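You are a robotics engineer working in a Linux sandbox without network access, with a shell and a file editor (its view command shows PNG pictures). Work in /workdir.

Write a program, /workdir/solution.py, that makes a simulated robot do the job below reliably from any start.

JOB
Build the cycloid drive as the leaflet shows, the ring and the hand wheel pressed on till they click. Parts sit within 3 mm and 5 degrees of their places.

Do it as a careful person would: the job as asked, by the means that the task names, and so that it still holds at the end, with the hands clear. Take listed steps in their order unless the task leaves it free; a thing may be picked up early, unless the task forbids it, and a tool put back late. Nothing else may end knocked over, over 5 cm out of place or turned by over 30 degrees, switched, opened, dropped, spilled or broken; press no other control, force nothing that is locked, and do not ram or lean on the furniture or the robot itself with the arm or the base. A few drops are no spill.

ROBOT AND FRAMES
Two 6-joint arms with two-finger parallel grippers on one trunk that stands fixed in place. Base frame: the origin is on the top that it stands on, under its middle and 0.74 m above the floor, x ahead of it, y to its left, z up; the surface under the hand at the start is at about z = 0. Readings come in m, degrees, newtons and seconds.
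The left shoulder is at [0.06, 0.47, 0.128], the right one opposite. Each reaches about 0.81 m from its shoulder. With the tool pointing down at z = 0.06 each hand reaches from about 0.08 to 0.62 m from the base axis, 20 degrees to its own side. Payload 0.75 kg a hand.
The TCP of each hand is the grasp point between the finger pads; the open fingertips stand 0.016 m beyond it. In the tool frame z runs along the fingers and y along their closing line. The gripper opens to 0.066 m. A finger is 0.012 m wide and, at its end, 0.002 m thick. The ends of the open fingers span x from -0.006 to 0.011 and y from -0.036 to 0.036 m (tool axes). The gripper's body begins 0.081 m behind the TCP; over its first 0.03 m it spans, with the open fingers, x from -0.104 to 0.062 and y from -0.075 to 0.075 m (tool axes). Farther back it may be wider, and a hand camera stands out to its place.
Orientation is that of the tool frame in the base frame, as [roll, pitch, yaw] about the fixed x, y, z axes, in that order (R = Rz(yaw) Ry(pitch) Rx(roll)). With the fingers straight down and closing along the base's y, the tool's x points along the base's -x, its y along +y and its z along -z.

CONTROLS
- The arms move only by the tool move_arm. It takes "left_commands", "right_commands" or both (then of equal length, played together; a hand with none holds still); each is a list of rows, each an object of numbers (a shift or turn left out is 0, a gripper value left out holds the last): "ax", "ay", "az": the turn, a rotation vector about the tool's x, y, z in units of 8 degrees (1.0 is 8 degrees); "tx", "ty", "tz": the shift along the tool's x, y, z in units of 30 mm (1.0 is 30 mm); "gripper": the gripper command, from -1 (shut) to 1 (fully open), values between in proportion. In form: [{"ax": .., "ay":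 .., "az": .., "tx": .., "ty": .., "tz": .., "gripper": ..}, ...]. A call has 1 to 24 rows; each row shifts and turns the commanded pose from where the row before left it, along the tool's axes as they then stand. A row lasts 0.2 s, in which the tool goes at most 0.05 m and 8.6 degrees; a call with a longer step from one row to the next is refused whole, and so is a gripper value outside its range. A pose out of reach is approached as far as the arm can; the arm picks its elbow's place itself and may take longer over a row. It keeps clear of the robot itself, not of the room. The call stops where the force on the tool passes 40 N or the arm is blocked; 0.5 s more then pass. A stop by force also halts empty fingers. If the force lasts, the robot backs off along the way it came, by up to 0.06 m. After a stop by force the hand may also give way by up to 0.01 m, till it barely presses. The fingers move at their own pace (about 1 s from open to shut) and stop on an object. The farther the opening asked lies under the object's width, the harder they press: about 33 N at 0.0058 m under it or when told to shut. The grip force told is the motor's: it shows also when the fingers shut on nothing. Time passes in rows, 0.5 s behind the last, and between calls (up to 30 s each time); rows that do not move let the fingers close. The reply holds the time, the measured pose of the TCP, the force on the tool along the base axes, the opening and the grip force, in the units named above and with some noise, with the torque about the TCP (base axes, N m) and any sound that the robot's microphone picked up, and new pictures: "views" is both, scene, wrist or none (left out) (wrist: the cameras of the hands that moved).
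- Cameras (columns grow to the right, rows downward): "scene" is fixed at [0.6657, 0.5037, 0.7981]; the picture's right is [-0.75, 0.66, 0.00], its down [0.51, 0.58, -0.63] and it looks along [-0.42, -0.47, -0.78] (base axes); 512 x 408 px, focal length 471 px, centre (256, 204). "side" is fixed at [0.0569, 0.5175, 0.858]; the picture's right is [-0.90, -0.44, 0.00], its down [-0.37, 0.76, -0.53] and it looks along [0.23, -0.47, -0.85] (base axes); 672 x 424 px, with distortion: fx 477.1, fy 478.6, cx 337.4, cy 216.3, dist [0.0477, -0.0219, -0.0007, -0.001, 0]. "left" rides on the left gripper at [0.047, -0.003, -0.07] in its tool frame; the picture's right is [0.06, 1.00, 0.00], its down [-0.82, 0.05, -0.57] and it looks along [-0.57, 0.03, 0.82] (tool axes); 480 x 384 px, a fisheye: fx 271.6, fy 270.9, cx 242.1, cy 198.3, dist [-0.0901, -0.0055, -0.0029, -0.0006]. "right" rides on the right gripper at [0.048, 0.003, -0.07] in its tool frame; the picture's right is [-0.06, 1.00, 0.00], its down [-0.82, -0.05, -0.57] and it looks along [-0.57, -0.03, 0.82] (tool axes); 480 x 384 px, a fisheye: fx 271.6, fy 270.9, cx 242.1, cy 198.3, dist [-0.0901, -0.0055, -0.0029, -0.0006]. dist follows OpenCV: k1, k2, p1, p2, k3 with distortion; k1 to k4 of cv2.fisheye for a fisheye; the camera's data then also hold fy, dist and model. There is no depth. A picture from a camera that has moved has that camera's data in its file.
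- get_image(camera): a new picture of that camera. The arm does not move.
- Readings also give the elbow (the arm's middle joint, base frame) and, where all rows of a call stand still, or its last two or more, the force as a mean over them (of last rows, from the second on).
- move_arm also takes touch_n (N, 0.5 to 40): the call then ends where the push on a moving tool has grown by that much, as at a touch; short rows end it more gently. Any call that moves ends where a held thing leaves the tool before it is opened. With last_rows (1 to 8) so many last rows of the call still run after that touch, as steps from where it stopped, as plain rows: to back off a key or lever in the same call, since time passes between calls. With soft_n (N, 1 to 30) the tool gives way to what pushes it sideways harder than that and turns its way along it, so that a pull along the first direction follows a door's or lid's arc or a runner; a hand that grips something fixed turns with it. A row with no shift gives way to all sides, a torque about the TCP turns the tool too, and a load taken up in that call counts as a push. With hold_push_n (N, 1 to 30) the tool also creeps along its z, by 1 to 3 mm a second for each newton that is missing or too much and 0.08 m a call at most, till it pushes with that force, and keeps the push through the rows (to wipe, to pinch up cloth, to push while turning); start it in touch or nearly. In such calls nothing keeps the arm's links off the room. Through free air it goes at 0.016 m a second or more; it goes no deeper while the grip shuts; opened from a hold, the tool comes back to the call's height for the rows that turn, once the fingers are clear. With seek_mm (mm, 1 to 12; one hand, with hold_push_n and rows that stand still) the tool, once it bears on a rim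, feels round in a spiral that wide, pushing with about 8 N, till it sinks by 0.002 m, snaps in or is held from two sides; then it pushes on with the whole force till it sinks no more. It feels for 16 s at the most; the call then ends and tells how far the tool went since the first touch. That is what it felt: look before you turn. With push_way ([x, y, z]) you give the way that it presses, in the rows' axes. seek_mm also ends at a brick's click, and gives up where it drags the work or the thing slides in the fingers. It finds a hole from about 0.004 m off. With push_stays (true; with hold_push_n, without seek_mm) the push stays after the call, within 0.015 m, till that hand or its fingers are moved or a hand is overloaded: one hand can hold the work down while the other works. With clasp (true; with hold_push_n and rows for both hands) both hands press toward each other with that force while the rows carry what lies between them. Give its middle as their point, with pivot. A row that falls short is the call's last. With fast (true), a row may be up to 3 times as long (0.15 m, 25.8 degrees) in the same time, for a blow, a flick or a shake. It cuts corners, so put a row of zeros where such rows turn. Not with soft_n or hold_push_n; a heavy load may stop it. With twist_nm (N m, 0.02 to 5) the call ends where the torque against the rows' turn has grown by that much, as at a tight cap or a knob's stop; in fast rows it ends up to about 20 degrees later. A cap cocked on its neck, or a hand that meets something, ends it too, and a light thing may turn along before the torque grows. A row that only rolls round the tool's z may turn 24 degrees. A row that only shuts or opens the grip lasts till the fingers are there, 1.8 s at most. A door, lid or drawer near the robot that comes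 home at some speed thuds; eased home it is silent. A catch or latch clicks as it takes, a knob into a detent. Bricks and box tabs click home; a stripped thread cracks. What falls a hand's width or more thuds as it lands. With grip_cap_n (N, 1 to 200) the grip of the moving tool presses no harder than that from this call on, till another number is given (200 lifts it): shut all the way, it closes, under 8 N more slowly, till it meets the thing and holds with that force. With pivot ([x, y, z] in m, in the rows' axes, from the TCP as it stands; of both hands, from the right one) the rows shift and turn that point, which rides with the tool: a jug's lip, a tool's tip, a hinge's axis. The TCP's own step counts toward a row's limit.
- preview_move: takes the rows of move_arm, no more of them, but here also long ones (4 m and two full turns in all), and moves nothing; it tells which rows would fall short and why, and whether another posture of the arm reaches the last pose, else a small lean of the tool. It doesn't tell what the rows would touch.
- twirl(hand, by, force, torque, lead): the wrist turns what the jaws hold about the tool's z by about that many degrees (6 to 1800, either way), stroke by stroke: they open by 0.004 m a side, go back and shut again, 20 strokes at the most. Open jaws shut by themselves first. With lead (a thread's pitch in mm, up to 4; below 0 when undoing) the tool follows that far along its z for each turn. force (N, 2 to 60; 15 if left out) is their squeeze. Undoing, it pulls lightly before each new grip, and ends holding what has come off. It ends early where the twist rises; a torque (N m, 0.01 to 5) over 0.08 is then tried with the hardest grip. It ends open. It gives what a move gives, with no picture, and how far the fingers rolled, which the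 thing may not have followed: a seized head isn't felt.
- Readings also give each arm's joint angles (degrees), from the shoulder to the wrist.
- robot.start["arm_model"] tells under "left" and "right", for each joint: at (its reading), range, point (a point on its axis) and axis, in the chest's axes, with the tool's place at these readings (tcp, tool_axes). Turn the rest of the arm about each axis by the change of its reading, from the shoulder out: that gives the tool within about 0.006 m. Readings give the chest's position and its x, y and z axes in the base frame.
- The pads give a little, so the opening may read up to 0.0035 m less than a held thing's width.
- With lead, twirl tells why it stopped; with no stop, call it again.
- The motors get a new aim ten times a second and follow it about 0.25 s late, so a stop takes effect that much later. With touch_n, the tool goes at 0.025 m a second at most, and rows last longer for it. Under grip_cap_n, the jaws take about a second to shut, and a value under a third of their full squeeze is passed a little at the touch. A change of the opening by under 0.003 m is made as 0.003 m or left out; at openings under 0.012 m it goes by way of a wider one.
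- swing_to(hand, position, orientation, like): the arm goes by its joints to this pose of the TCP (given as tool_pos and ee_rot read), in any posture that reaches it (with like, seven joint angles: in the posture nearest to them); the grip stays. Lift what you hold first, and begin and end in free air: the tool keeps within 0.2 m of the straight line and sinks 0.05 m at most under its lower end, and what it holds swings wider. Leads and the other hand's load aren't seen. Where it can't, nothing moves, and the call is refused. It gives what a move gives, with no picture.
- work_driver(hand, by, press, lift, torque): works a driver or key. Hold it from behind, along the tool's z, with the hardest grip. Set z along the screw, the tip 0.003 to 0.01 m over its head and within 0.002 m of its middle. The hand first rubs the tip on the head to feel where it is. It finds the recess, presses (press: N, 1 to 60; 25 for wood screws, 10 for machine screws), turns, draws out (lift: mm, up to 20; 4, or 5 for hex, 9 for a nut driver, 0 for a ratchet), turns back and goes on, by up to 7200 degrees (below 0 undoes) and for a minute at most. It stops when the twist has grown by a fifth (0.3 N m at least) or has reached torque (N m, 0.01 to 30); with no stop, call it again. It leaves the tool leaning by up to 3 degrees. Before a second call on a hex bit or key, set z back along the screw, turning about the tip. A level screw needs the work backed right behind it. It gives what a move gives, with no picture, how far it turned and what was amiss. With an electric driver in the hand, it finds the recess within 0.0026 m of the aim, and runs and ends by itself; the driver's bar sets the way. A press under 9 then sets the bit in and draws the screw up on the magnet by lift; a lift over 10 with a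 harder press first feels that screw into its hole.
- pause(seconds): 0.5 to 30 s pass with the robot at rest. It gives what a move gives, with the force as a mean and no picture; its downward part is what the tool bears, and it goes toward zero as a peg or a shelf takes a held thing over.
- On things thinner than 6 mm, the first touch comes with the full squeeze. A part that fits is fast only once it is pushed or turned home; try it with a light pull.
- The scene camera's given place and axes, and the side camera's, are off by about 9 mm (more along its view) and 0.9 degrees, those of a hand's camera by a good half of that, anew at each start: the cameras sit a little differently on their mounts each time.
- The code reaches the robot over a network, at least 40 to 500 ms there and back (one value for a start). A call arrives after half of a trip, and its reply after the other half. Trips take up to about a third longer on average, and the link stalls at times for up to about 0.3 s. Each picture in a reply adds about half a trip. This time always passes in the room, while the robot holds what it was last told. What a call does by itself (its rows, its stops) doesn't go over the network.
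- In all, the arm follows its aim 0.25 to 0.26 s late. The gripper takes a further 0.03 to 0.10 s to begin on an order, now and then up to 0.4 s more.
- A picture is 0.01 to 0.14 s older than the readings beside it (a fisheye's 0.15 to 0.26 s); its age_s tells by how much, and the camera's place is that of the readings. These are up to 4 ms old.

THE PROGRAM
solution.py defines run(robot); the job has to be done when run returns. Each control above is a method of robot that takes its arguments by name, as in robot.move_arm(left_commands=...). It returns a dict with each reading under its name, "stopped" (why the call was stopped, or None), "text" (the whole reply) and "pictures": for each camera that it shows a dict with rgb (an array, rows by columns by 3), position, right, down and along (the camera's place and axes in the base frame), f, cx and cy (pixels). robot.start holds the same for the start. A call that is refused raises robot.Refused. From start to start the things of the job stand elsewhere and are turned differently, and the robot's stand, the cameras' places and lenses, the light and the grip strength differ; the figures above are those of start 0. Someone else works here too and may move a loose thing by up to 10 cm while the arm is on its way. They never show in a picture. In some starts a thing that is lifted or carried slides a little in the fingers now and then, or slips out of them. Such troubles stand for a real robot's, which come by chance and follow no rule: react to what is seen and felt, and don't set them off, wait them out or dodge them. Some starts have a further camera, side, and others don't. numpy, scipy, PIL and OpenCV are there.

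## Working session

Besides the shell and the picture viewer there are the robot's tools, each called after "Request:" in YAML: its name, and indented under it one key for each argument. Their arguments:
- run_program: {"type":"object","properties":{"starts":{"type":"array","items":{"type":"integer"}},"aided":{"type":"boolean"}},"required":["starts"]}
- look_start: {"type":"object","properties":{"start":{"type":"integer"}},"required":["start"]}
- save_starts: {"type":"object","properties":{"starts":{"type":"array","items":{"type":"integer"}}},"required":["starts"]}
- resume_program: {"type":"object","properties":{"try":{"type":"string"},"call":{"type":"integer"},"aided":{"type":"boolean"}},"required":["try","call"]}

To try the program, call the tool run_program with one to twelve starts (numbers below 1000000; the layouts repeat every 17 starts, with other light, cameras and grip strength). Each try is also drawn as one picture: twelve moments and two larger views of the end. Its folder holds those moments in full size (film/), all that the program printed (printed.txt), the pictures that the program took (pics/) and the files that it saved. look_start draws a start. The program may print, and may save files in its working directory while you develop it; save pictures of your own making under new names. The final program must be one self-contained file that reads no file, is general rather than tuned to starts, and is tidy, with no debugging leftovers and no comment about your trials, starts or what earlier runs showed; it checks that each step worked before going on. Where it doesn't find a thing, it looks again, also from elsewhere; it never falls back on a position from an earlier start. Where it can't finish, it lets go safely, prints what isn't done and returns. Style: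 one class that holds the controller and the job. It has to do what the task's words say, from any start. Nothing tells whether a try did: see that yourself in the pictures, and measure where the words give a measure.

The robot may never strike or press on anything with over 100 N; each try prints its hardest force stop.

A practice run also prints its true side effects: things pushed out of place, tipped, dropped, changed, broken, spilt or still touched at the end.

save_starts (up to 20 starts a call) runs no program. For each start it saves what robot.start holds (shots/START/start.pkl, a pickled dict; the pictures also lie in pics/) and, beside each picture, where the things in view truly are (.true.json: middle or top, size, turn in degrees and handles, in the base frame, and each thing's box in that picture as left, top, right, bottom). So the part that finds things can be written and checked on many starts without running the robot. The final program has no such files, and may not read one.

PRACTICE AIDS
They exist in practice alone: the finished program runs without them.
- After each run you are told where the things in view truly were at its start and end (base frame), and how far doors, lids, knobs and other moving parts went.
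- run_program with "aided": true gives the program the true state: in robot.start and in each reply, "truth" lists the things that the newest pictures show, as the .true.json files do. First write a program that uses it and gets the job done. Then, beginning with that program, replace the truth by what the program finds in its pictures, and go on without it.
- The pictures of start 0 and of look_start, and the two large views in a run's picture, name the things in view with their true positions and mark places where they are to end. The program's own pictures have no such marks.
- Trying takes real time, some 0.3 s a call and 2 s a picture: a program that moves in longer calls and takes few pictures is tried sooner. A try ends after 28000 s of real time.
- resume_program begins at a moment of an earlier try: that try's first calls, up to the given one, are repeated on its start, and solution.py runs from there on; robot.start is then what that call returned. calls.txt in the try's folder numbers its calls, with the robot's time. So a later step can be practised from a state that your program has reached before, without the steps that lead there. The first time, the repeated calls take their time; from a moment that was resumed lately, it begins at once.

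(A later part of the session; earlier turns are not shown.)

```bash
cd /workdir; cat dev/p2_parts.py; cat dev/hooks.py; cat dev/full.py
```

```text
# ---------------------------------------------------------------- the parts

PINS = round_of(7, 45)
PLATE, PIN_TOP, THROW = 10, 36, 3.5
SHAFT = prism([circle(6)], 10, 40.6, RED, 'tvso')


def pin(radius, top, x=0., y=0.):
    return [prism([circle(radius - 0.07, x, y)], top - 1.3, top - 0.3, LIGHT, 'tc'),
            prism([circle(radius, x, y)], PLATE, top - 1.3, DARK, 'b')]


def ramp(value, low, high):
    return ((value - low) / (high - low)).clip(0, 1)


# Colour tests on the logarithms of red/green, blue/green and brightness, relative to the table.
def is_dark(red, blue, light):
    return ramp(-light, 0.2, 0.4) * ramp(red + blue, -0.04, 0.08) * ramp(-abs(red - blue), -0.4, -0.25)


def is_white(red, blue, light):
    return ramp(red + blue, 0.02, 0.16) * ramp(light, -0.2, 0.05) * ramp(-abs(red - blue), -0.3, -0.2)


def is_red(red, blue, light):
    return ramp(red, 0.4, 0.7) * ramp(blue, -0.6, -0.4)


def is_yellow(red, blue, light):
    return ramp(-blue, 0.4, 0.7) * ramp(red, -0.1, 0.1)


def is_green(red, blue, light):
    return ramp(-red, 0.15, 0.35) * ramp(-blue, 0.1, 0.3)


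def is_blue(red, blue, light):
    return ramp(blue - red, 0.5, 0.9)


def is_bluish(red, blue, light):
    return ramp(blue - red, 0.08, 0.35) * ramp(blue, 0.05, 0.2)


def is_base(*colours):
    return np.max([test(*colours) for test in (is_dark, is_yellow, is_green, is_blue)], 0)


def holds(point, turns, start=0.):
    return [(*point, start + i * TURN / turns) for i in range(turns)]


# What is known of each kind of part, in its own frame, whose origin lies under its axis:
#   period  the turn after which it looks the same (0: any)
#   lies    the height of its foot where it is found
#   bands   the height of its middle, the radii between which its colour is, and those where it is not
#   holds   places of the fingertips, each with a turn of the hand
#   width   the gap of the fingers that hold it; play: how much more they open to pass over it
#   leeway  how far off the fingers may be as they pass over it
#   seat    x and z of its place on the base
#   gates   heights of its foot at which it threads onto something, each with a shift in x and a leeway
KINDS = {kind.name: kind for kind in (
    Record(name='base', period=TURN, radius=88, height=PIN_TOP, lies=0, colour=is_base, bands=(9, 0, 58, 90, 100),
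           shape=[prism([polygon([(-62, -62), (62, -62), (62, 62), (-62, 62)])], 3.3, PLATE, DARK, 'tb')]
           + pin(2.5, 30) + [solid for x, y in PINS for solid in pin(3.5, PIN_TOP, x, y)]),
    Record(name='roller', period=0, radius=8, height=18, lies=0, colour=is_white, bands=(16, 4, 8, 12, 18),
           shape=[prism([circle(7.88), circle(4.2)], 0, 17.8, WHITE, 'tc')],
           holds=holds((0, 0, 6), 24), width=16, play=12, leeway=1.2, seat=(0, PLATE), gates=[(PIN_TOP, 0, 0.45)]),
    Record(name='cam', period=TURN, radius=13, height=42, lies=0, colour=is_red, bands=(18, 0, 6, 26, 32),
           shape=[prism([circle(9.6, THROW)], 0.5, 10, RED, 'tbv'), SHAFT],
           holds=holds((0, 0, 27), 24), width=12, play=14, leeway=1.2, seat=(0, PLATE), gates=[(30, 0, 0.4)]),
    Record(name='bearing', period=0, radius=16, height=10, lies=0, colour=is_bluish, bands=(10, 11, 15, 19, 25),
           shape=[prism([circle(16), circle(10)], 0, 9.6), prism([circle(14.5), circle(11.5)], 9.6, 10, BLUE, 'ts')],
           holds=holds((0, 0, 4), 24), width=32, play=10, leeway=1.2, seat=(THROW, PLATE),
           gates=[(52, -2.5, 1.2), (20, 0, 0.35)]),
    Record(name='disc', period=TURN / 6, radius=40, height=10, lies=9, colour=is_yellow, bands=(17, 18, 34, 47, 55),
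           shape=[prism([cycloid(7, 45, 8.35, THROW), circle(16.2)]
                        + [circle(6.8, *at) for at in round_of(6, 26.5, 30 * DEG)], 0.4, 10, YELLOW, 'tcb')],
           holds=holds((0, 0, 5.8), 6), width=44, play=6.5, leeway=0.45, seat=(THROW, PLATE),
           gates=[(28, 0, 0.5), (20, 0, 0.35)]),
    Record(name='flange', period=TURN / 3, radius=33, height=27, lies=0, colour=is_blue, bands=(22, 7, 13, 40, 46),
           shape=[prism([circle(12.8), circle(6.5)], 14.6, 26.5, BLUE, 'tc')]
           + [prism([spoke(a * DEG, 26.5, 8.5, 6.5)], 8.5, 14.6, BLUE, 'tb') for a in (30, 150, 270)],
           holds=holds((0, 0, 18), 24), width=26, play=12, leeway=1.2, seat=(0, 11.5), gates=[(44, 0, 0.35)]),
    Record(name='ring', period=TURN / 7, radius=54, height=6, lies=9, colour=is_green, bands=(14, 38, 52, 60, 67),
           shape=[prism([circle(53.9), circle(36.4)] + [circle(4.15, *at) for at in PINS], 0.3, 6, GREEN, 'tcb')],
           holds=[(x, y, 0.8, np.arctan2(y, x) + side * TURN / 4)
                  for x, y in round_of(7, 45, TURN / 14) for side in (-1, 1)],
           width=17.5, play=10, leeway=1, seat=(0, 28), gates=[(PIN_TOP, 0, 0.4)]),
    Record(name='wheel', period=TURN / 8, radius=20, height=18, lies=0, colour=is_dark, bands=(12, 0, 16, 27, 33),
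           shape=[prism([knob(8, 18.8, 0.94)], 4, 16.8, DARK, 'tb')],
           holds=holds((0, 0, 5.5), 8), width=37, play=12, leeway=1, seat=(0, 40), gates=[(52, 0, 0.35)]))}
BASE, ROLLER, CAM, BEARING, DISC, FLANGE, RING, WHEEL = KINDS.values()
PARTS = (ROLLER, CAM, BEARING, DISC, FLANGE, RING, WHEEL)       # in the leaflet's order
ON_SHAFT = (FLANGE, WHEEL)                                      # rubbed along its shaft, these turn the cam

# Shapes that suit certain views better: a roller in the hand or fallen over, the cam sunk in its
# bearing, and the end of its shaft as a landmark on the base.
WHOLE_ROLLER = [prism([circle(7.88), circle(4.2)], 0.4, 17.8, WHITE, 'tcbv')]
SUNK_CAM = [prism([circle(9.7, THROW)], 9, 10, RED_ON_BLUE, 'ts'), SHAFT]
SHAFT_END = [prism([circle(6)], 40, 50.6, RED, 'tv')]

SHAFT_HOLDS = holds((0, 0, 41), 12)     # on the base, over the flange
ROCK = 30 * DEG                         # a turn of the cam to either side that takes up the disc's play
DISC_PLAY = 1 * MM                      # the least by which the disc trails the cam, both ways together
FLANGE_PLAY = 4.5 * DEG                 # how far from its middle a turning cam drags the flange along


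def whole(kind):
    return WHOLE_ROLLER if kind is ROLLER else kind.shape


def open_gap(kind):
    """The gap with which the fingers pass over a part."""
    return (kind.width + kind.play) * MM


def bulk(kind):
    """Points that fill a part."""
    across = np.linspace(-kind.radius, kind.radius, 15)
    points = lattice(across, across, np.arange(1, kind.height, 2.5)) * MM
    return points[np.any([inside([solid], points) & (points[:, 2] > solid.foot) for solid in kind.shape], 0)]


def top_of(kind, T):
    """The greatest height of a part at this pose."""
    return T[2, 3] + (max(kind.height * T[2, 2], 0) + kind.radius * np.sin(tilt_of(T))) * MM


def in_place(kind, T):
    """Whether a part with this pose relative to its seat sits there. What can turn is turned right later."""
    turn = abs(wrap(yaw_of(T), kind.period)) if kind.period else 0
    return np.hypot(*T[:2, 3]) < 2.2 * MM and abs(T[2, 3]) < 3.5 * MM and tilt_of(T) < 5 * DEG and turn < 15 * DEG


def postures(kind):
    """The ways in which a fallen part may lie, as poses about its middle."""
    tilts = ((0, 1), (12, 6), (25, 10), (40, 12)) + ((65, 12), (90, 24)) * (kind.height > kind.radius / 2)
    spins = np.linspace(0, kind.period, int(kind.period * kind.radius / 9) + 1, endpoint=False)
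    return [flat(yaw=way) @ pose(turn=(0, tilt * DEG, 0)) @ flat(yaw=spin - way, z=-kind.height * MM / 2)
            for tilt, count in tilts for way in np.arange(count) * TURN / count for spin in spins]


# The leaflet's stand, seen from the middle of its front edge: width, depth, height, lean of its face.
LEAFLET = Record(width=0.42, depth=0.193, height=0.265, lean=0.55)
TABLE = np.array([[-0.14, -0.56], [0.62, 0.56]])    # the part of the table within reach
FEET = [np.zeros(2)] + [SHOULDER[hand][:2] for hand in HANDS]       # where the robot stands on it
ASIDE = 0.575                                       # farther to the side than this there may be a wall


def behind_leaflet(points):
    """Signed distances of points, given in the leaflet's frame, from the five planes that bound it."""
    return points @ LEAFLET_PLANES[:, :3].T + LEAFLET_PLANES[:, 3]


LEAFLET_PLANES = np.array([np.array([-1, 0, LEAFLET.lean, 0]) / np.hypot(1, LEAFLET.lean), [1, 0, 0, -LEAFLET.depth],
                           [0, 1, 0, -LEAFLET.width / 2], [0, -1, 0, -LEAFLET.width / 2], [0, 0, 1, -LEAFLET.height]])

# Points on the bulk of a hand, and balls (x, y, z, radius) round the post between the arms.
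HAND_BULK = np.vstack([lattice([-0.104, -0.05, 0, 0.062], [-0.075, 0, 0.075], [-0.081, -0.12]),
                       lattice([-0.14], [-0.03, 0.03], [-0.11, -0.16]), lattice([-0.04, 0.04], [-0.04, 0.04], [-0.2]),
                       [(0.06, 0, -0.06)]])
POST = np.array([(0, 0, 0.0, 0.046), (0, 0, 0.025, 0.046), (0, 0, 0.06, 0.04)]
                + [(-0.45 * (z - 0.07), 0, z, 0.028) for z in np.arange(0.09, 0.5, 0.03)])

# Where a hand surveys the table: bearing and distance from its shoulder, and its lean away from it.
STATIONS = ((20, 0.3, 10), (55, 0.42, 10), (78, 0.42, 10), (92, 0.3, -3),
            (120, 0.21, -20), (70, 0.24, -18), (30, 0.2, -20))

# Level offsets with which a tight fit is tried in turn.
PECKS = [(0, 0)] * 3 + round_of(4, 0.6 * MM) + [(0, 0)] + round_of(6, 1.1 * MM, 0.5) + round_of(6, 1.7 * MM)
# The pushes of each try: how deep they aim, how deep a held part has to get, and how far to the near side.
PUSHES = ((5 * MM, 3.2 * MM, 0.3), (8 * MM, 4.2 * MM, 0.7))

LEANS = np.array([0, 7, -7, 14, -14, 21, -21]) * DEG
STEEP_LEANS = np.array([28, -28, 35, -35, 42, -42]) * DEG
OVERHEAD = 8 * DEG      # from this lean on the camera looks along the cam's shaft and can't tell its turn
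WEDGING = 16 * DEG      # from this lean on the fingers wedge in the disc's holes


def unsuited(kind, lean):
    """The extra cost of taking a part with a lean that doesn't suit it."""
    return 4 * (kind is CAM and lean > OVERHEAD) + 30 * (kind is DISC and abs(lean) > WEDGING)


def grasp(hold, lean):
    """The tool's pose in a part's frame, leaning about the closing line of the fingers."""
    x, y, z, yaw = hold
    return flat(x * MM, y * MM, yaw, z * MM) @ pose(turn=(0, lean, 0)) @ DOWN @ pose(-TIP)


def finger_points(gap):
    ridge = np.array([(0, 2, 16), (10, 2, 16), (-6, 9, 0), (13, 9, 0), (-13, 17, -18), (17, 17, -18),
                      (0, 35, -32), (0, 55, -48)]) * MM + [0, gap / 2, 0]
    return np.vstack([ridge, ridge * [1, -1, 1]])


def finger_bulk(gap):
    """Points that fill the lower part of both fingers."""
    points = lattice(np.arange(-12.5, 18, 2.5), np.arange(0, 18, 2), np.arange(-17, 17, 3)) * MM
    points = points[(np.c_[points, np.ones(len(points))] @ FINGER_PLANES[0].T).max(1) < 0.3 * MM] + [0, gap / 2, 0]
    return np.vstack([points, points * [1, -1, 1]])


# ---------------------------------------------------------------- finding things by colour

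def colours_at(view, points):
    """Colour logarithms where the points (rows by columns) appear, and which of them are in sight."""
    if view.colours is None:
        image = np.log(cv2.GaussianBlur(view.rgb, (0, 0), 0.8) + 10)
        view.colours = np.dstack([image[..., 0] - image[..., 1], image[..., 2] - image[..., 1], image.mean(2)])
        top = lattice(np.arange(-0.05, 0.45, 0.01), np.arange(-0.4, 0.4, 0.01), [0])
        colours, seen = colours_at(view, top[None])
        table = colours[:, seen].T
        if len(table) > 20:
            table = table[table[:, 2] >= np.percentile(table[:, 2], 30)]
            table = table[table[:, :2].sum(1) <= np.percentile(table[:, :2].sum(1), 70)]
            view.colours -= np.median(table, 0)
    P = carry(inv(view.T), points)
    uv = project(view, P)
    seen = in_picture(view, uv) & (P[..., 2] > 0.02)
    if view.hand:
        seen[seen] = ~behind_fingers(carry(view.mount, P[seen]), view.mount[:3, 3], view.gap - 2 * MM)
    return np.moveaxis(sample(view.colours, uv), -1, 0), seen


def spots(views, kind, area, leaflet=None, lift=0.):
    """Places within the area where the views have the kind's colour in its size: rows of score, x, y."""
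    level, *radii = np.array(kind.bands) * MM
    step = max(1.5 * MM, radii[1] / 14)
    xs, ys = (np.arange(low - radii[3], high + radii[3], step) for low, high in area.T)
    points = lattice(xs, ys, [level + lift]).reshape(len(xs), len(ys), 3)
    match, sight = np.zeros((2, len(xs), len(ys)), np.float32)
    for view in views:
        colours, seen = colours_at(view, points)
        eye = view.T[:3, 3]
        seen &= np.linalg.norm(points[..., :2] - eye[:2], axis=2) < 1.5 * eye[2]
        if leaflet is not None:
            seen[seen] = ~behind(LEAFLET_PLANES, carry(inv(leaflet), points[seen]), carry(inv(leaflet), eye))
        match += kind.colour(*colours) * seen
        sight += seen
    grid = np.arange(-int(radii[3] / step), int(radii[3] / step) + 1) * step
    distance = np.hypot(grid[:, None], grid)
    score = 0
    for sign, inner, outer, least in ((1, *radii[:2], 0.6), (-1, *radii[2:], 0.35)):
        band = ((distance >= inner) & (distance <= outer)).astype(np.float32)
        sums = [cv2.filter2D(image, -1, band / band.sum(), borderType=cv2.BORDER_CONSTANT) for image in (match, sight)]
        score = score + np.where(sums[1] > least, sign * sums[0] / sums[1].clip(least), -1)
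    score = score.astype(np.float32)
    peaks = (score >= cv2.dilate(score, np.ones((len(grid) // 2 | 1,) * 2))) & (score > 0.35)
    return distinct(np.c_[score[peaks], points[peaks][:, :2]], [], radii[2])


def base_spots(view, area, leaflet):
    """Like spots for the base, without the robot and the floor behind it, which are as dark."""
    return distinct([row for row in spots([view], BASE, area, leaflet) if row[1] > 0], FEET, 0.12)


def distinct(rows, known, least):
    """Of rows that begin with score, x and y, best first, those apart from better ones and from known places."""
    found = []
    for row in sorted(rows, key=lambda row: -row[0]):
        if all(np.linalg.norm(row[1:3] - place) > least for place in known + [other[1:3] for other in found]):
            found.append(row)
    return found


def against_leaflet(view, points, leaflet):
    """Which points a view has in front of the leaflet, whose pictures can pass for parts."""
    points, eye = carry(inv(leaflet), points), carry(inv(leaflet), view.T[:3, 3])
    return behind(LEAFLET_PLANES - [0, 0, 0, 0.005], eye + (points - eye) * eye[2] / (eye[2] - points[..., 2:]), eye)


def find_leaflet(views):
    """The pose of the leaflet's stand: where paper stands behind bare table in all the views."""
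    half = LEAFLET.width / 2
    face = lattice([0], np.linspace(-half + 0.008, half - 0.008, 15), [0.008, 0.03, 0.07])
    face[:, 0] = LEAFLET.lean * face[:, 2]
    bare = np.vstack([lattice([-0.008, -0.03], np.linspace(-half, half, 15), [0]),
                      lattice([0, 0.02], [-half - 0.05, -half - 0.012, half + 0.012, half + 0.05], [0])])
    best = np.array([0.45, 0, 0])
    for span in ((0.15, 0.2, 0.3), (0.024, 0.04, 0.08), (0.006, 0.01, 0.02)):
        tries = best + lattice(*(np.linspace(-s, s, n) for s, n in zip(span, (15, 11, 7))))
        points = np.stack([carry(flat(*at), np.vstack([face, bare])) for at in tries])
        score = 0
        for view in views:
            (red, blue, light), seen = colours_at(view, points)
            paper = np.tanh((red + blue - 0.08) / 0.04) * (abs(red + blue) < 0.3) * (light > -0.45) * seen
            score = score + paper[:, :len(face)].sum(1) - paper[:, len(face):].sum(1)
        best = tries[score.argmax()]
    return flat(*best)


def outline_in(view, shape, others=()):
    """Gives the shape's edges that the view shows at a pose; others, which may hide them, are
    (shape, pose, attached), with the pose in the shape's frame if attached, else in the camera's."""
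    def outline(T):
        edges = edges_of(shape, inv(T)[:3, 3])
        P = carry(T, edges[:, :3] + 0.6 * MM * edges[:, 6:9])
        keep = in_picture(view, project(view, P))
        if view.hand:
            keep &= ~behind_fingers(carry(view.mount, P), view.mount[:3, 3], view.gap)
        for other, where, attached in others:
            back = inv(T @ where if attached else where)
            keep &= ~hidden(other, carry(back, P), back[:3, 3])
        return edges[keep]
    return outline


def search(view, outline, guess, reach, turns):
    """The level shifts within reach and the turns of the guess whose edges suit the picture, best first."""
    shifts = lattice(*[np.linspace(-reach, reach, 13)] * 2, [0])
    blur = max(1, reach / 9 * view.f[0] / np.linalg.norm(guess[:3, 3]))
    found = []
    for turn in turns:
        T = guess @ flat(yaw=turn)
        edges = outline(T)
        if len(edges) >= 14:
            scores = edge_scores(view, edges, T, shifts, blur)
            found.append((scores.max(), T @ pose(shifts[scores.argmax()])))
    return [T for _, T in sorted(found, key=lambda entry: -entry[0])]


# ---------------------------------------------------------------- calibration

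ARM_TERMS = 18      # 6 joint offsets, 6 terms of sag, 6 for the camera's mount
ARM_DOUBT = np.r_[np.array([1.5, 1.5, 1.5, 3, 3, 3]) * DEG, [0.04] * 6, [5 * MM] * 3, [0.45 * DEG] * 3]
UNMODELLED = spread(0.4, 0.5, 0.2, 0.12)


def sighting(fit, doubt):
    """Weights and offset of a fit's residual, allowing for a further doubt about the pose."""
    soften = np.linalg.inv(np.linalg.cholesky(np.eye(6) + fit.root @ doubt @ fit.root.T))
    return Record(T=fit.T, root=soften @ fit.root, rest=soften @ fit.rest, settled=False)


# ================= dev only
import pickle, time, traceback, base64, zlib
np.set_printoptions(precision=2, suppress=True, linewidth=200)
NAMES={'drive base':'base','roller':'roller','eccentric cam':'cam','cam bearing':'bearing','lobed disc':'disc','output flange':'flange','pin ring':'ring','hand wheel':'wheel'}
LOG=open('log.txt','w'); VIEWS=[]; FITS=[]; MOVES=[]; EXAMS=[]
def log(*a): print(*a,file=LOG,flush=True)
def show(T): return '%s yaw %.1f tilt %.1f'%((T[:3,3]*1e3).round(1),yaw_of(T)/DEG,tilt_of(T)/DEG)
_fit=fit_pose
def fit_pose(view,outline,guess,cov,spans):
    f=_fit(view,outline,guess,cov,spans)
    if f is not None: f.guess=guess; f.cov=cov
    return f
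class Counting:
    def __init__(s,robot): s.robot=robot; s.start=robot.start; s.Refused=robot.Refused; s.n=0; s.truth={}; s.t=0
    def __getattr__(s,name):
        def call(**kw):
            s.n+=1; r=getattr(s.robot,name)(**kw); s.t=r.get("time_s",s.t); s.last=r if "left_force" in r else s.last
            if r.get('truth'): s.truth=r['truth']
            if r.get('stopped'): log('  STOPPED',s.n,r['stopped'])
            for l in r['text'].split('\n'):
                if l and not l.startswith(('time_s','left_','right_','chest ','truth')) and 'joints allow' not in l: log('  TEXT',s.n,l[:240])
            return r
        return call
class Dev(CycloidBuilder):
    def __init__(s,robot):
        if STATE: s.robot=Counting(robot); s.clicked=s.upset=s.base_lost=s.cam_true=False; s.presses=0; s.rocked=0.; s.ready=True; s.surveys=2; s.rests=[]; s.flops=[]
        else: super().__init__(Counting(robot))
        s.t0=time.time()
    def say(s,*a): log('[%d %.0fs]'%(s.robot.n,s.robot.t),*a)
    def true(s,name,T=None):
        c=[t for t in s.robot.truth if NAMES.get(t['name'])==name]
        if not c: return ''
        t=min(c,key=lambda t:0 if T is None else np.linalg.norm(np.array(t['centre'][:2])-T[:2,3]))
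        return 'TRUE %s yaw %s tilt %s'%(np.array([*t['centre'][:2],t['foot_top_z'][0]])*1e3,t['yaw'],t['tilt'])
    def look(s,arm):
        v=super().look(arm); v.id=len(VIEWS); s.last_view=v
        VIEWS.append(dict(rgb=cv2.imencode('.png',v.rgb.astype(np.uint8))[1],f=v.f,c=v.c,dist=v.dist,hand=v.hand,q=v.q,gap=v.gap,T=v.T,mount=v.mount,call=s.robot.n,truth=s.robot.truth))
        return v
    def record(s,view,thing,fit,tag):
        if fit is None: s.say('  fit',tag,thing.kind.name,'v%d'%view.id,None); return
        FITS.append(dict(view=view.id,name=thing.kind.name,tag=tag,T=fit.T,edges=fit.edges.astype(np.float32),good=fit.good,guess=fit.guess,cov=fit.cov))
        s.say('  fit#%d'%(len(FITS)-1),tag,thing.kind.name,'v%d'%view.id,'%.2f/%d'%(fit.share,len(fit.good)),'d',untwist(inv(fit.guess)@fit.T)/np.repeat([MM,DEG],3),show(view.T@fit.T),s.true(thing.kind.name,view.T@fit.T))
    def accept(s,view,thing,fit,mark,*a):
        s.record(view,thing,fit,'acc'); return super().accept(view,thing,fit,mark,*a)
    def drive(s,arm,goals,*a,**k):
        q0=arm.q; lead=arm.lead.copy()
        try: return super().drive(arm,goals,*a,**k)
        finally: MOVES.append((s.robot.n,arm.name,q0,goals[-1],arm.q,lead+friction(arm.name,goals[-1]),k.get('free',True),s.robot.last[arm.name+'_force'],s.robot.last[arm.name+'_wrist_torque']))
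    def settle(s,arm,T,point=TIP,*a,**k):
        n=s.robot.n; super().settle(arm,T,point,*a,**k)
        s.say('  settle True',s.robot.n-n,(carry(s.tool(arm),point)-carry(T,point))*1e3,untwist(s.tool(arm)@inv(T))[3:]/DEG)
    def accept_hold(s,view,fit):
        s.record(view,view.arm.held,fit,'held'); return super().accept_hold(view,fit)
    def spy(s,f,*a):
        global fit_pose
        old=fit_pose; got=[]
        def fit_pose(*a): got.append((a[0],old(*a))); return got[-1][1]
        try: return f(*a),got
        finally: fit_pose=old
    def inspect(s,view,part):
        T,got=s.spy(super().inspect,view,part)
        s.record(view,part,got[-1][1],'insp'); s.say('INSPECT',part.kind.name,None if T is None else show(T)); return T
    def calibrate_mount(s,arm):
        r,got=s.spy(super().calibrate_mount,arm); s.say('MOUNT',arm.name,'%.2f'%got[-1][1].share)
    def measure(s,view,thing,*a):
        r,got=s.spy(super().measure,view,thing,*a)
        if thing.place=='fallen': s.record(view,thing,got[-1][1],'fall')
        return r
    def examine(s,kind,place):
        s.say('EXAMINE',kind.name,place*1e3,'from v%d'%len(VIEWS)); t0=time.process_time(); n=len(VIEWS)
        EXAMS.append(dict(kind=kind.name,place=place,first=n))
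        t=super().examine(kind,place); EXAMS[-1].update(last=len(VIEWS),state=s.frozen())
        s.say('EXAMINED',None if t is None else (show(t.T),t.T[:3,2]),'cpu %.0f'%(time.process_time()-t0),[(x['centre'],x['tilt']) for x in s.robot.truth if NAMES.get(x['name'])==kind.name and np.hypot(*(np.array(x['centre'][:2])-place))<0.09]); return t
    def rescue(s,thing):
        p=super().rescue(thing); p.target=thing.T; s.say('RESCUE cost',p.cost); return p
    def set_down(s,arm,wish=None):
        t=arm.held; s.say('SETDOWN',t.kind.name); super().set_down(arm,wish); s.peek(arm); s.say('SET',show(t.T),s.true(t.kind.name,t.T))
    def finish(s,part):
        super().finish(part)
        s.say('DONE',part.kind.name,s.clicked,s.true(part.kind.name,s.base.T@part.seat),'cam',s.true('cam'),'base',s.true('base')); s.checkpoint()
    def step(s,kind):
        try: super().step(kind)
        except Trouble as t: s.say('TROUBLE',t,'in',[f.name for f in traceback.extract_tb(t.__traceback__)][2:6]); raise
    def free_hands(s):
        super().free_hands(); s.base and s.checkpoint()
    def pick(s,plan):
        s.say('PICK',plan.thing.kind.name,plan.arm.name,'cost %.1f'%plan.cost,show(plan.thing.T),'lean %.0f'%(180-tilt_of(plan.grasp)/DEG),'to',(plan.target[:3,3]*1e3).round())
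        ok=super().pick(plan); s.say('picked',ok,plan.arm.gap); return ok
    def lower(s,arm,T,point,push,*a):
        h=super().lower(arm,T,point,push,*a)
        if arm.held and arm.held.kind in (FLANGE,WHEEL): s.peek(arm)
        s.say('  lower %s push %.0f:'%(arm.held.kind.name if arm.held else 'hand',push*1e3),about_z(arm.q[0]).T@(carry(s.tool(arm),point)-carry(T,point))*1e3,'F',s.robot.last[arm.name+'_force'],s.true('cam') if arm.held and arm.held.kind in (FLANGE,WHEEL) else ''); return h
    def peek(s,arm): s.robot.get_image(camera=arm.name)
    def cam_turn(s):
        t=super().cam_turn(); s.say('CAMTURN %.1f'%(t/DEG),s.true('cam'),s.true('base')); return t
    def yaws(s):
        t={NAMES.get(x['name']):x['yaw'] for x in s.robot.truth}
        g=lambda n,p:None if n not in t or 'base' not in t else int(round((t[n]-t['base']+p/2)%p-p/2))
        return g('cam',360),g('flange',120),g('disc',60)
    def turn(s,kind,holds,*turns):
        super().turn(kind,holds,*turns); a=next(a for a in s.arms if not a.parked); s.peek(a)
        s.say('TURNED',repr(dict(kind=kind.name,turns=[round(float(t/DEG),2) for t in turns],ys=s.yaws(),roll=round(float(yaw_of(inv(s.base.T)@s.tool(a))/DEG-turns[-1]/DEG),2),lean=round(float(180-tilt_of(s.tool(a))/DEG)))))
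    def round_shaft(s):
        s.rs=[]
        for v in super().round_shaft():
            s.rs.append((v.id,len(FITS)-1)); yield v
    def disc_throw(s):
        t=super().disc_throw(); s.say('THROW',repr(dict(views=s.rs,rocked=round(float(s.rocked/DEG),2),ys=s.yaws(),throw=None if t is None else [round(float(x*1e3),3) for x in t[:2]]))); return t
    def take_stock(s,views):
        super().take_stock(views); s.report(); s.checkpoint()
    def report(s):
        for a in s.arms: s.say(a.name,'off',s.terms[a.terms][:6]/DEG,'sag',s.terms[a.terms][6:12]/DEG,'mount',s.terms[a.terms][12:]/np.repeat([MM,DEG],3),'lead',(a.lead/DEG).T.ravel())
        s.say('leaflet',show(s.leaflet),'base',show(s.base.T))
        s.say('loose',' '.join('%s(%.0f,%.0f,%.0f)'%(t.kind.name,*t.T[:3,3]*1e3) for t in s.loose))
    def frozen(s):
        things=[s.base]+s.loose+s.rests+s.built+[a.held for a in s.arms if a.held]
        for t in things: t.kind=t.kind.name
        blob=pickle.dumps({k:v for k,v in vars(s).items() if k not in('robot','drop','views','t0','last_view') and not callable(v)})
        for t in things: t.kind=KINDS[t.kind]
        return blob
    def checkpoint(s):
        open('state_%d.pkl'%s.robot.n,'wb').write(s.frozen()); s.say('CHECKPOINT')
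    def restore(s,blob):
        vars(s).update(pickle.loads(zlib.decompress(base64.b64decode(blob))))
        for t in [s.base]+s.loose+s.rests+s.built+[a.held for a in s.arms if a.held]: t.kind=KINDS[t.kind]
        for t in [s.base]+s.loose: t.place='table'
        for t in s.built: t.place='base'; t.checked=getattr(t,'checked',True)
        s.ready=True
        s.note(s.robot.start)
def run(robot):
    d=Dev(robot)
    try:
        if STATE: d.restore(STATE)
        experiment(d)
    except Exception: log(traceback.format_exc()); print(traceback.format_exc()[-600:])
    finally:
        pickle.dump((VIEWS,FITS,MOVES),open('dev.pkl','wb')); pickle.dump(EXAMS,open('exams.pkl','wb')); print('calls',d.robot.n,'t',d.robot.t,'real',round(time.time()-d.t0),'cpu',round(time.process_time()))
def experiment(d):
    d.run(); d.report()
```

```bash
cd /workdir; timeout 500 python3 dev/t38.py; python3 dev/endgame.py 034 035
```

```text
034t165 true cam,fl: start [1. 1.] on [0. 0.] pressed [-1.  0.] wheel 4.0 4.0 est [1.  0.7] 0.3/0.88 1.0/0.91 0.3/0.83 0.7/0.91
034t166 true cam,fl: start [0. 1.] on [-1.  0.] pressed [0. 0.] wheel -1.0 0.0 est [0.7 1. ] 1.0/0.98 1.2/0.98 0.9/0.94 1.1/1.00
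034t167 true cam,fl: start [1. 1.] on [0. 0.] pressed [0. 0.] wheel -1.0 -1.0 est [1.3 1.1] 1.2/0.93 1.0/0.93 0.8/0.96 0.9/1.00
034t168 true cam,fl: start [-1.  2.] on [0. 0.] pressed [0. 0.] wheel -2.0 -3.0 est [2.3 2.5] 2.4/0.95 2.3/0.91 2.1/0.91 2.1/0.93
034t169 true cam,fl: start [-1.  0.] on [0. 0.] pressed [0. 0.] wheel 1.0 1.0 est [-0.5 -0.5] -0.4/1.00 -0.7/0.63 -0.3/0.87 -0.3/0.96
034t170 true cam,fl: start [0. 1.] on [-1.  0.] pressed [-1.  0.] wheel 1.0 0.0 est [0.5 0.5] 1.1/0.92 0.9/0.96 0.6/0.96 0.8/0.94
034t171 true cam,fl: start [ 2. -1.] on [1. 1.] pressed [1. 1.] wheel -1.0 -1.0 est [-0.8 -0.8] 0.2/1.00 -0.2/0.88 0.5/0.93 -0.2/0.92
034t172 true cam,fl: start [-1.  0.] on [0. 0.] pressed [-1.  0.] wheel -1.0 -1.0 est [0.6 0.7] 0.7/0.96 1.2/0.67 0.4/0.96 0.2/0.74
034t173 true cam,fl: start [0. 2.] on [ 0. -1.] pressed [-1. -1.] wheel 0.0 -1.0 est [1.6 1.5] 1.7/0.85 1.9/0.92 1.4/0.98 1.8/0.90
034t174 true cam,fl: start [0. 0.] on [1. 0.] pressed [1. 0.] wheel -1.0 0.0 est [0.3 0.1] 0.5/0.91 0.5/0.92 0.5/0.94 0.5/0.90
034t205 true cam,fl: start [ 2. -1.] on [0. 1.] pressed [0. 2.] wheel -1.0 0.0 est [-0.7 -0.3] 0.4/0.98 -0.1/0.90 0.8/0.92 0.2/0.96
034t207 true cam,fl: start [-1.  0.] on [0. 0.] pressed [0. 0.] wheel 0.0 -1.0 est [0.4 0.4] 0.8/0.89 0.5/0.84 0.0/1.00 0.5/0.84
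035t165 true cam,fl: start [1. 0.] on [0. 0.] pressed [-1.  0.] wheel 1.0 1.0 est [-0.1  0.2] -0.0/0.96 0.7/0.96 0.0/0.84 0.3/0.98
035t169 true cam,fl: start [-1.  0.] on [-1.  0.] pressed [-1.  0.] wheel 0.0 0.0 est [0.3 0.3] -0.4/0.94 -0.5/0.67 -0.0/0.96 0.1/0.90
035t175 true cam,fl: start [0. 2.] on [0. 0.] pressed [0. 0.] wheel 1.0 1.0 est [1.1 1.5] 1.3/0.90 1.6/0.85 1.1/0.90 1.1/0.81
035t176 true cam,fl: start [-2. -1.] on [-1.  0.] pressed [-1.  0.] wheel -1.0 -1.0 est [-0.4 -0.6] -0.9/0.89 -1.1/0.83 -0.8/0.89 -1.0/0.83
035t177 true cam,fl: start [0. 2.] on [0. 0.] pressed [ 0. -1.] wheel 2.0 2.0 est [1.  1.1] 0.1/0.56 1.2/0.71 1.2/0.98 1.0/0.96
035t178 true cam,fl: start [0. 0.] on [0. 0.] pressed [0. 0.] wheel -1.0 -1.0 est [-0.1 -0.2] 0.2/0.98 -0.2/0.94 0.3/0.94 -0.2/0.94
035t179 true cam,fl: start [0. 1.] on [0. 0.] pressed [0. 1.] wheel -1.0 -1.0 est [1.  1.1] 1.2/0.96 1.2/0.90 1.6/0.98 1.3/0.90
035t180 true cam,fl: start [2. 1.] on [3. 2.] pressed [3. 2.] wheel -4.0 -3.0 est [1.7 1.9] 3.7/0.96 3.8/0.67 3.8/1.00 3.9/0.87
035t181 true cam,fl: start [ 3. -2.] on [1. 1.] pressed [1. 1.] wheel 1.0 0.0 est [-1.3 -1.5] -0.9/0.91 -1.1/0.90 -1.3/0.82 -1.3/0.90
035t182 true cam,fl: start [ 0. -2.] on [0. 1.] pressed [0. 1.] wheel -4.0 -4.0 est [-2.  -1.4] -1.0/0.91 -0.6/1.00 -1.3/0.85 -0.9/0.98
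035t183 true cam,fl: start [0. 0.] on [-1.  0.] pressed [0. 0.] wheel -3.0 -3.0 est [0.3 0.2] 0.0/0.92 0.4/0.96 0.1/0.98 0.1/0.98
035t184 true cam,fl: start [0. 0.] on [0. 1.] pressed [0. 1.] wheel 1.0 1.0 est [0.3 0.5] 1.2/0.84 0.7/0.91 0.9/0.92 1.0/0.94
034t165 R-1 c+30>28 (-0.49) c-60>-31 (0.45) c+60>29 (-0.56) c-28>1 Pr0 w+1 i4.4 i4.2 i1.9 i3.4 W+0
034t166 R+2 c+30>32 (-0.44) c-60>-28 (0.60) c+27>-2 c+0>-2 Pr7 w-2 w-3 w-3 w-3 c+30>27 (-0.58) c-60>-33 (0.61) c+33>0 Pl0 w+0 i-0.3 i-0.7 i-0.1 i0.3 W+0
034t167 R+0 c+30>30 (-0.49) c-60>-30 (0.47) c+60>30 (-0.59) c-29>1 Pr0 w+1 i-1.2 i-1.2 i1.4 i-0.8 W+1
034t168 R-2 c+30>27 (-0.41) c-60>-32 (0.39) c+60>28 (-0.48) c-60>-32 (0.60) c+31>-1 Pr0 w-1 i-2.1 i-2.2 i-5.1 i-2.5 w+2>0 i-0.5 i-0.9 W+0
034t169 R-1 c+30>28 (-0.48) c-60>-31 (0.62) c+30>-1 Pr14 w-1 i0.8 i0.9 i1.4 i1.0 W-1
034t170 R+1 c+30>31 (-0.66) c-60>-30 (0.63) c+30>0 Pr0 w+0 w+0 w-1 i-0.0 i1.3 i-0.3 i0.2 W-1
034t171 R-1 c+30>28 (-0.64) c-60>-31 (0.47) c+33>1 c+0>2 Pl0 w+2 w+3 i-1.5 i-1.6 i-1.3 i-0.7 W+3
034t172 R-2 c+30>27 (-0.43) c-60>-32 (0.72) c+30>-1 Pr7 w-2 i-0.5 i-0.3 i-0.5 i-0.3 W-2
034t173 R-1 c+30>29 (-0.55) c-60>-31 (0.65) c+30>0 Pl7 w+0 i-0.4 i-1.0 i-0.7 i-1.5 W-1
034t174 R-1 c+30>29 (-0.61) c-60>-31 (0.59) c+31>1 Pr0 w+1 w+2 w+4 w+4 c+30>34 (-0.63) c-60>-27 (0.63) c+27>0 Pr0 w+1 w+1 i-1.1 i-0.5 i-0.1 i0.1 W+1
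034t205 R+2 c+30>32 (-0.73) c-60>-28 (0.40) c+31>2 c+0>2 Pl0 w+2 w+2 i-0.6 i-0.8 i-1.3 i-0.2 W+2
034t207 R-3 c+30>27 (-0.49) c-60>-33 (0.54) c+32>-1 Pl7 w-1 w-1 i-0.0 i-0.8 i-0.9 i-1.5 W-1
035t165 R+1 c+30>30 (-0.54) c-60>-29 (0.44) c+30>1 Pr0 w+1 i1.2 i0.5 i0.5 i-0.0 W+0
035t169 R-2 c+30>28 (-0.42) c-60>-31 (0.68) c+29>-1 Pr21 w-1 i0.1 i0.2 i0.2 i-0.3 W-2
035t175 R+0 c+30>30 (-0.65) c-60>-30 (0.61) c+30>0 Pr7 w+0 w+0 i1.0 i0.6 i0.6 i1.5 W+0
035t176 R+1 c+30>31 (-0.42) c-60>-28 (0.53) c+60>31 (-0.28) c-60>-28 (0.52) c+28>0 Pr0 w+1 w+2 w+3 w+4 c+30>34 (-0.37) c-60>-26 (0.65) c+60>33 (-0.50) c-34>-1 Pr0 w-1 w-1 w-1 w-1 c+30>29 (-0.14) c-60>-31 (0.67) c+60>28 (-0.47) c-30>-2 Pr0 w-3 w-3 i-1.3 i-1.5 i-0.5 i-0.7 W-3
035t177 R+1 c+30>31 (-0.54) c-60>-30 (0.58) c+29>0 Pr21 w+0 i1.3 i1.5 i1.3 i1.2 W+0
035t178 R+2 c+30>32 (-0.52) c-60>-28 (0.48) c+60>33 (-0.51) c-60>-27 (0.38) c+29>2 Pl14 w+4 w+6 w+7 w+6 c+30>36 (-0.64) c-60>-24 (0.52) c+26>2 Pl0 w+2 w+2 w+2 w+2 c+30>32 (-0.50) c-60>-28 (0.55) c+28>0 Pl0 w+0 w-1 i-1.0 i-1.3 i-1.2 i-0.7 W+0
035t179 R+4 c+30>34 (-0.66) c-60>-27 (0.68) c+27>0 Pr0 w+0 i-1.4 i-1.3 i-0.8 i-0.7 W+0
035t180 R-2 c+30>27 (-0.69) c-60>-32 (0.50) c+34>2 Pr7 w+2 w+4 i-4.1 i-3.5 i-2.9 i-2.3 W+5
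035t181 R+4 c+30>34 (-0.62) c-60>-26 (0.53) c+27>1 Pr7 w-1 w-1 w-1 w-1 c+30>28 (-0.69) c-60>-31 (0.41) c+34>3 c+0>3 Pr0 w+4 i0.5 i0.0 i2.5 i0.0 W+4
035t182 R+2 c+30>32 (-0.57) c-60>-28 (0.62) c+28>0 Pr0 w+0 i-3.7 i-4.1 i-4.8 i-5.2 w+2>2 i-2.1 i-3.2 W+2
035t183 R-2 c+30>27 (-0.56) c-60>-33 (0.50) c+33>0 Pr7 w+0 w-1 w-3 w-3 c+30>27 (-0.53) c-60>-33 (0.60) c+32>0 Pl0 w+0 i-2.9 i-2.5 i-1.9 i-2.4 W+0
035t184 R+0 c+30>29 (-0.39) c-60>-31 (0.28) c+60>29 (-0.43) c-60>-31 (0.44) c+31>0 Pr0 w+0 w+0 i0.1 i0.6 i0.8 i1.0 W+0
```

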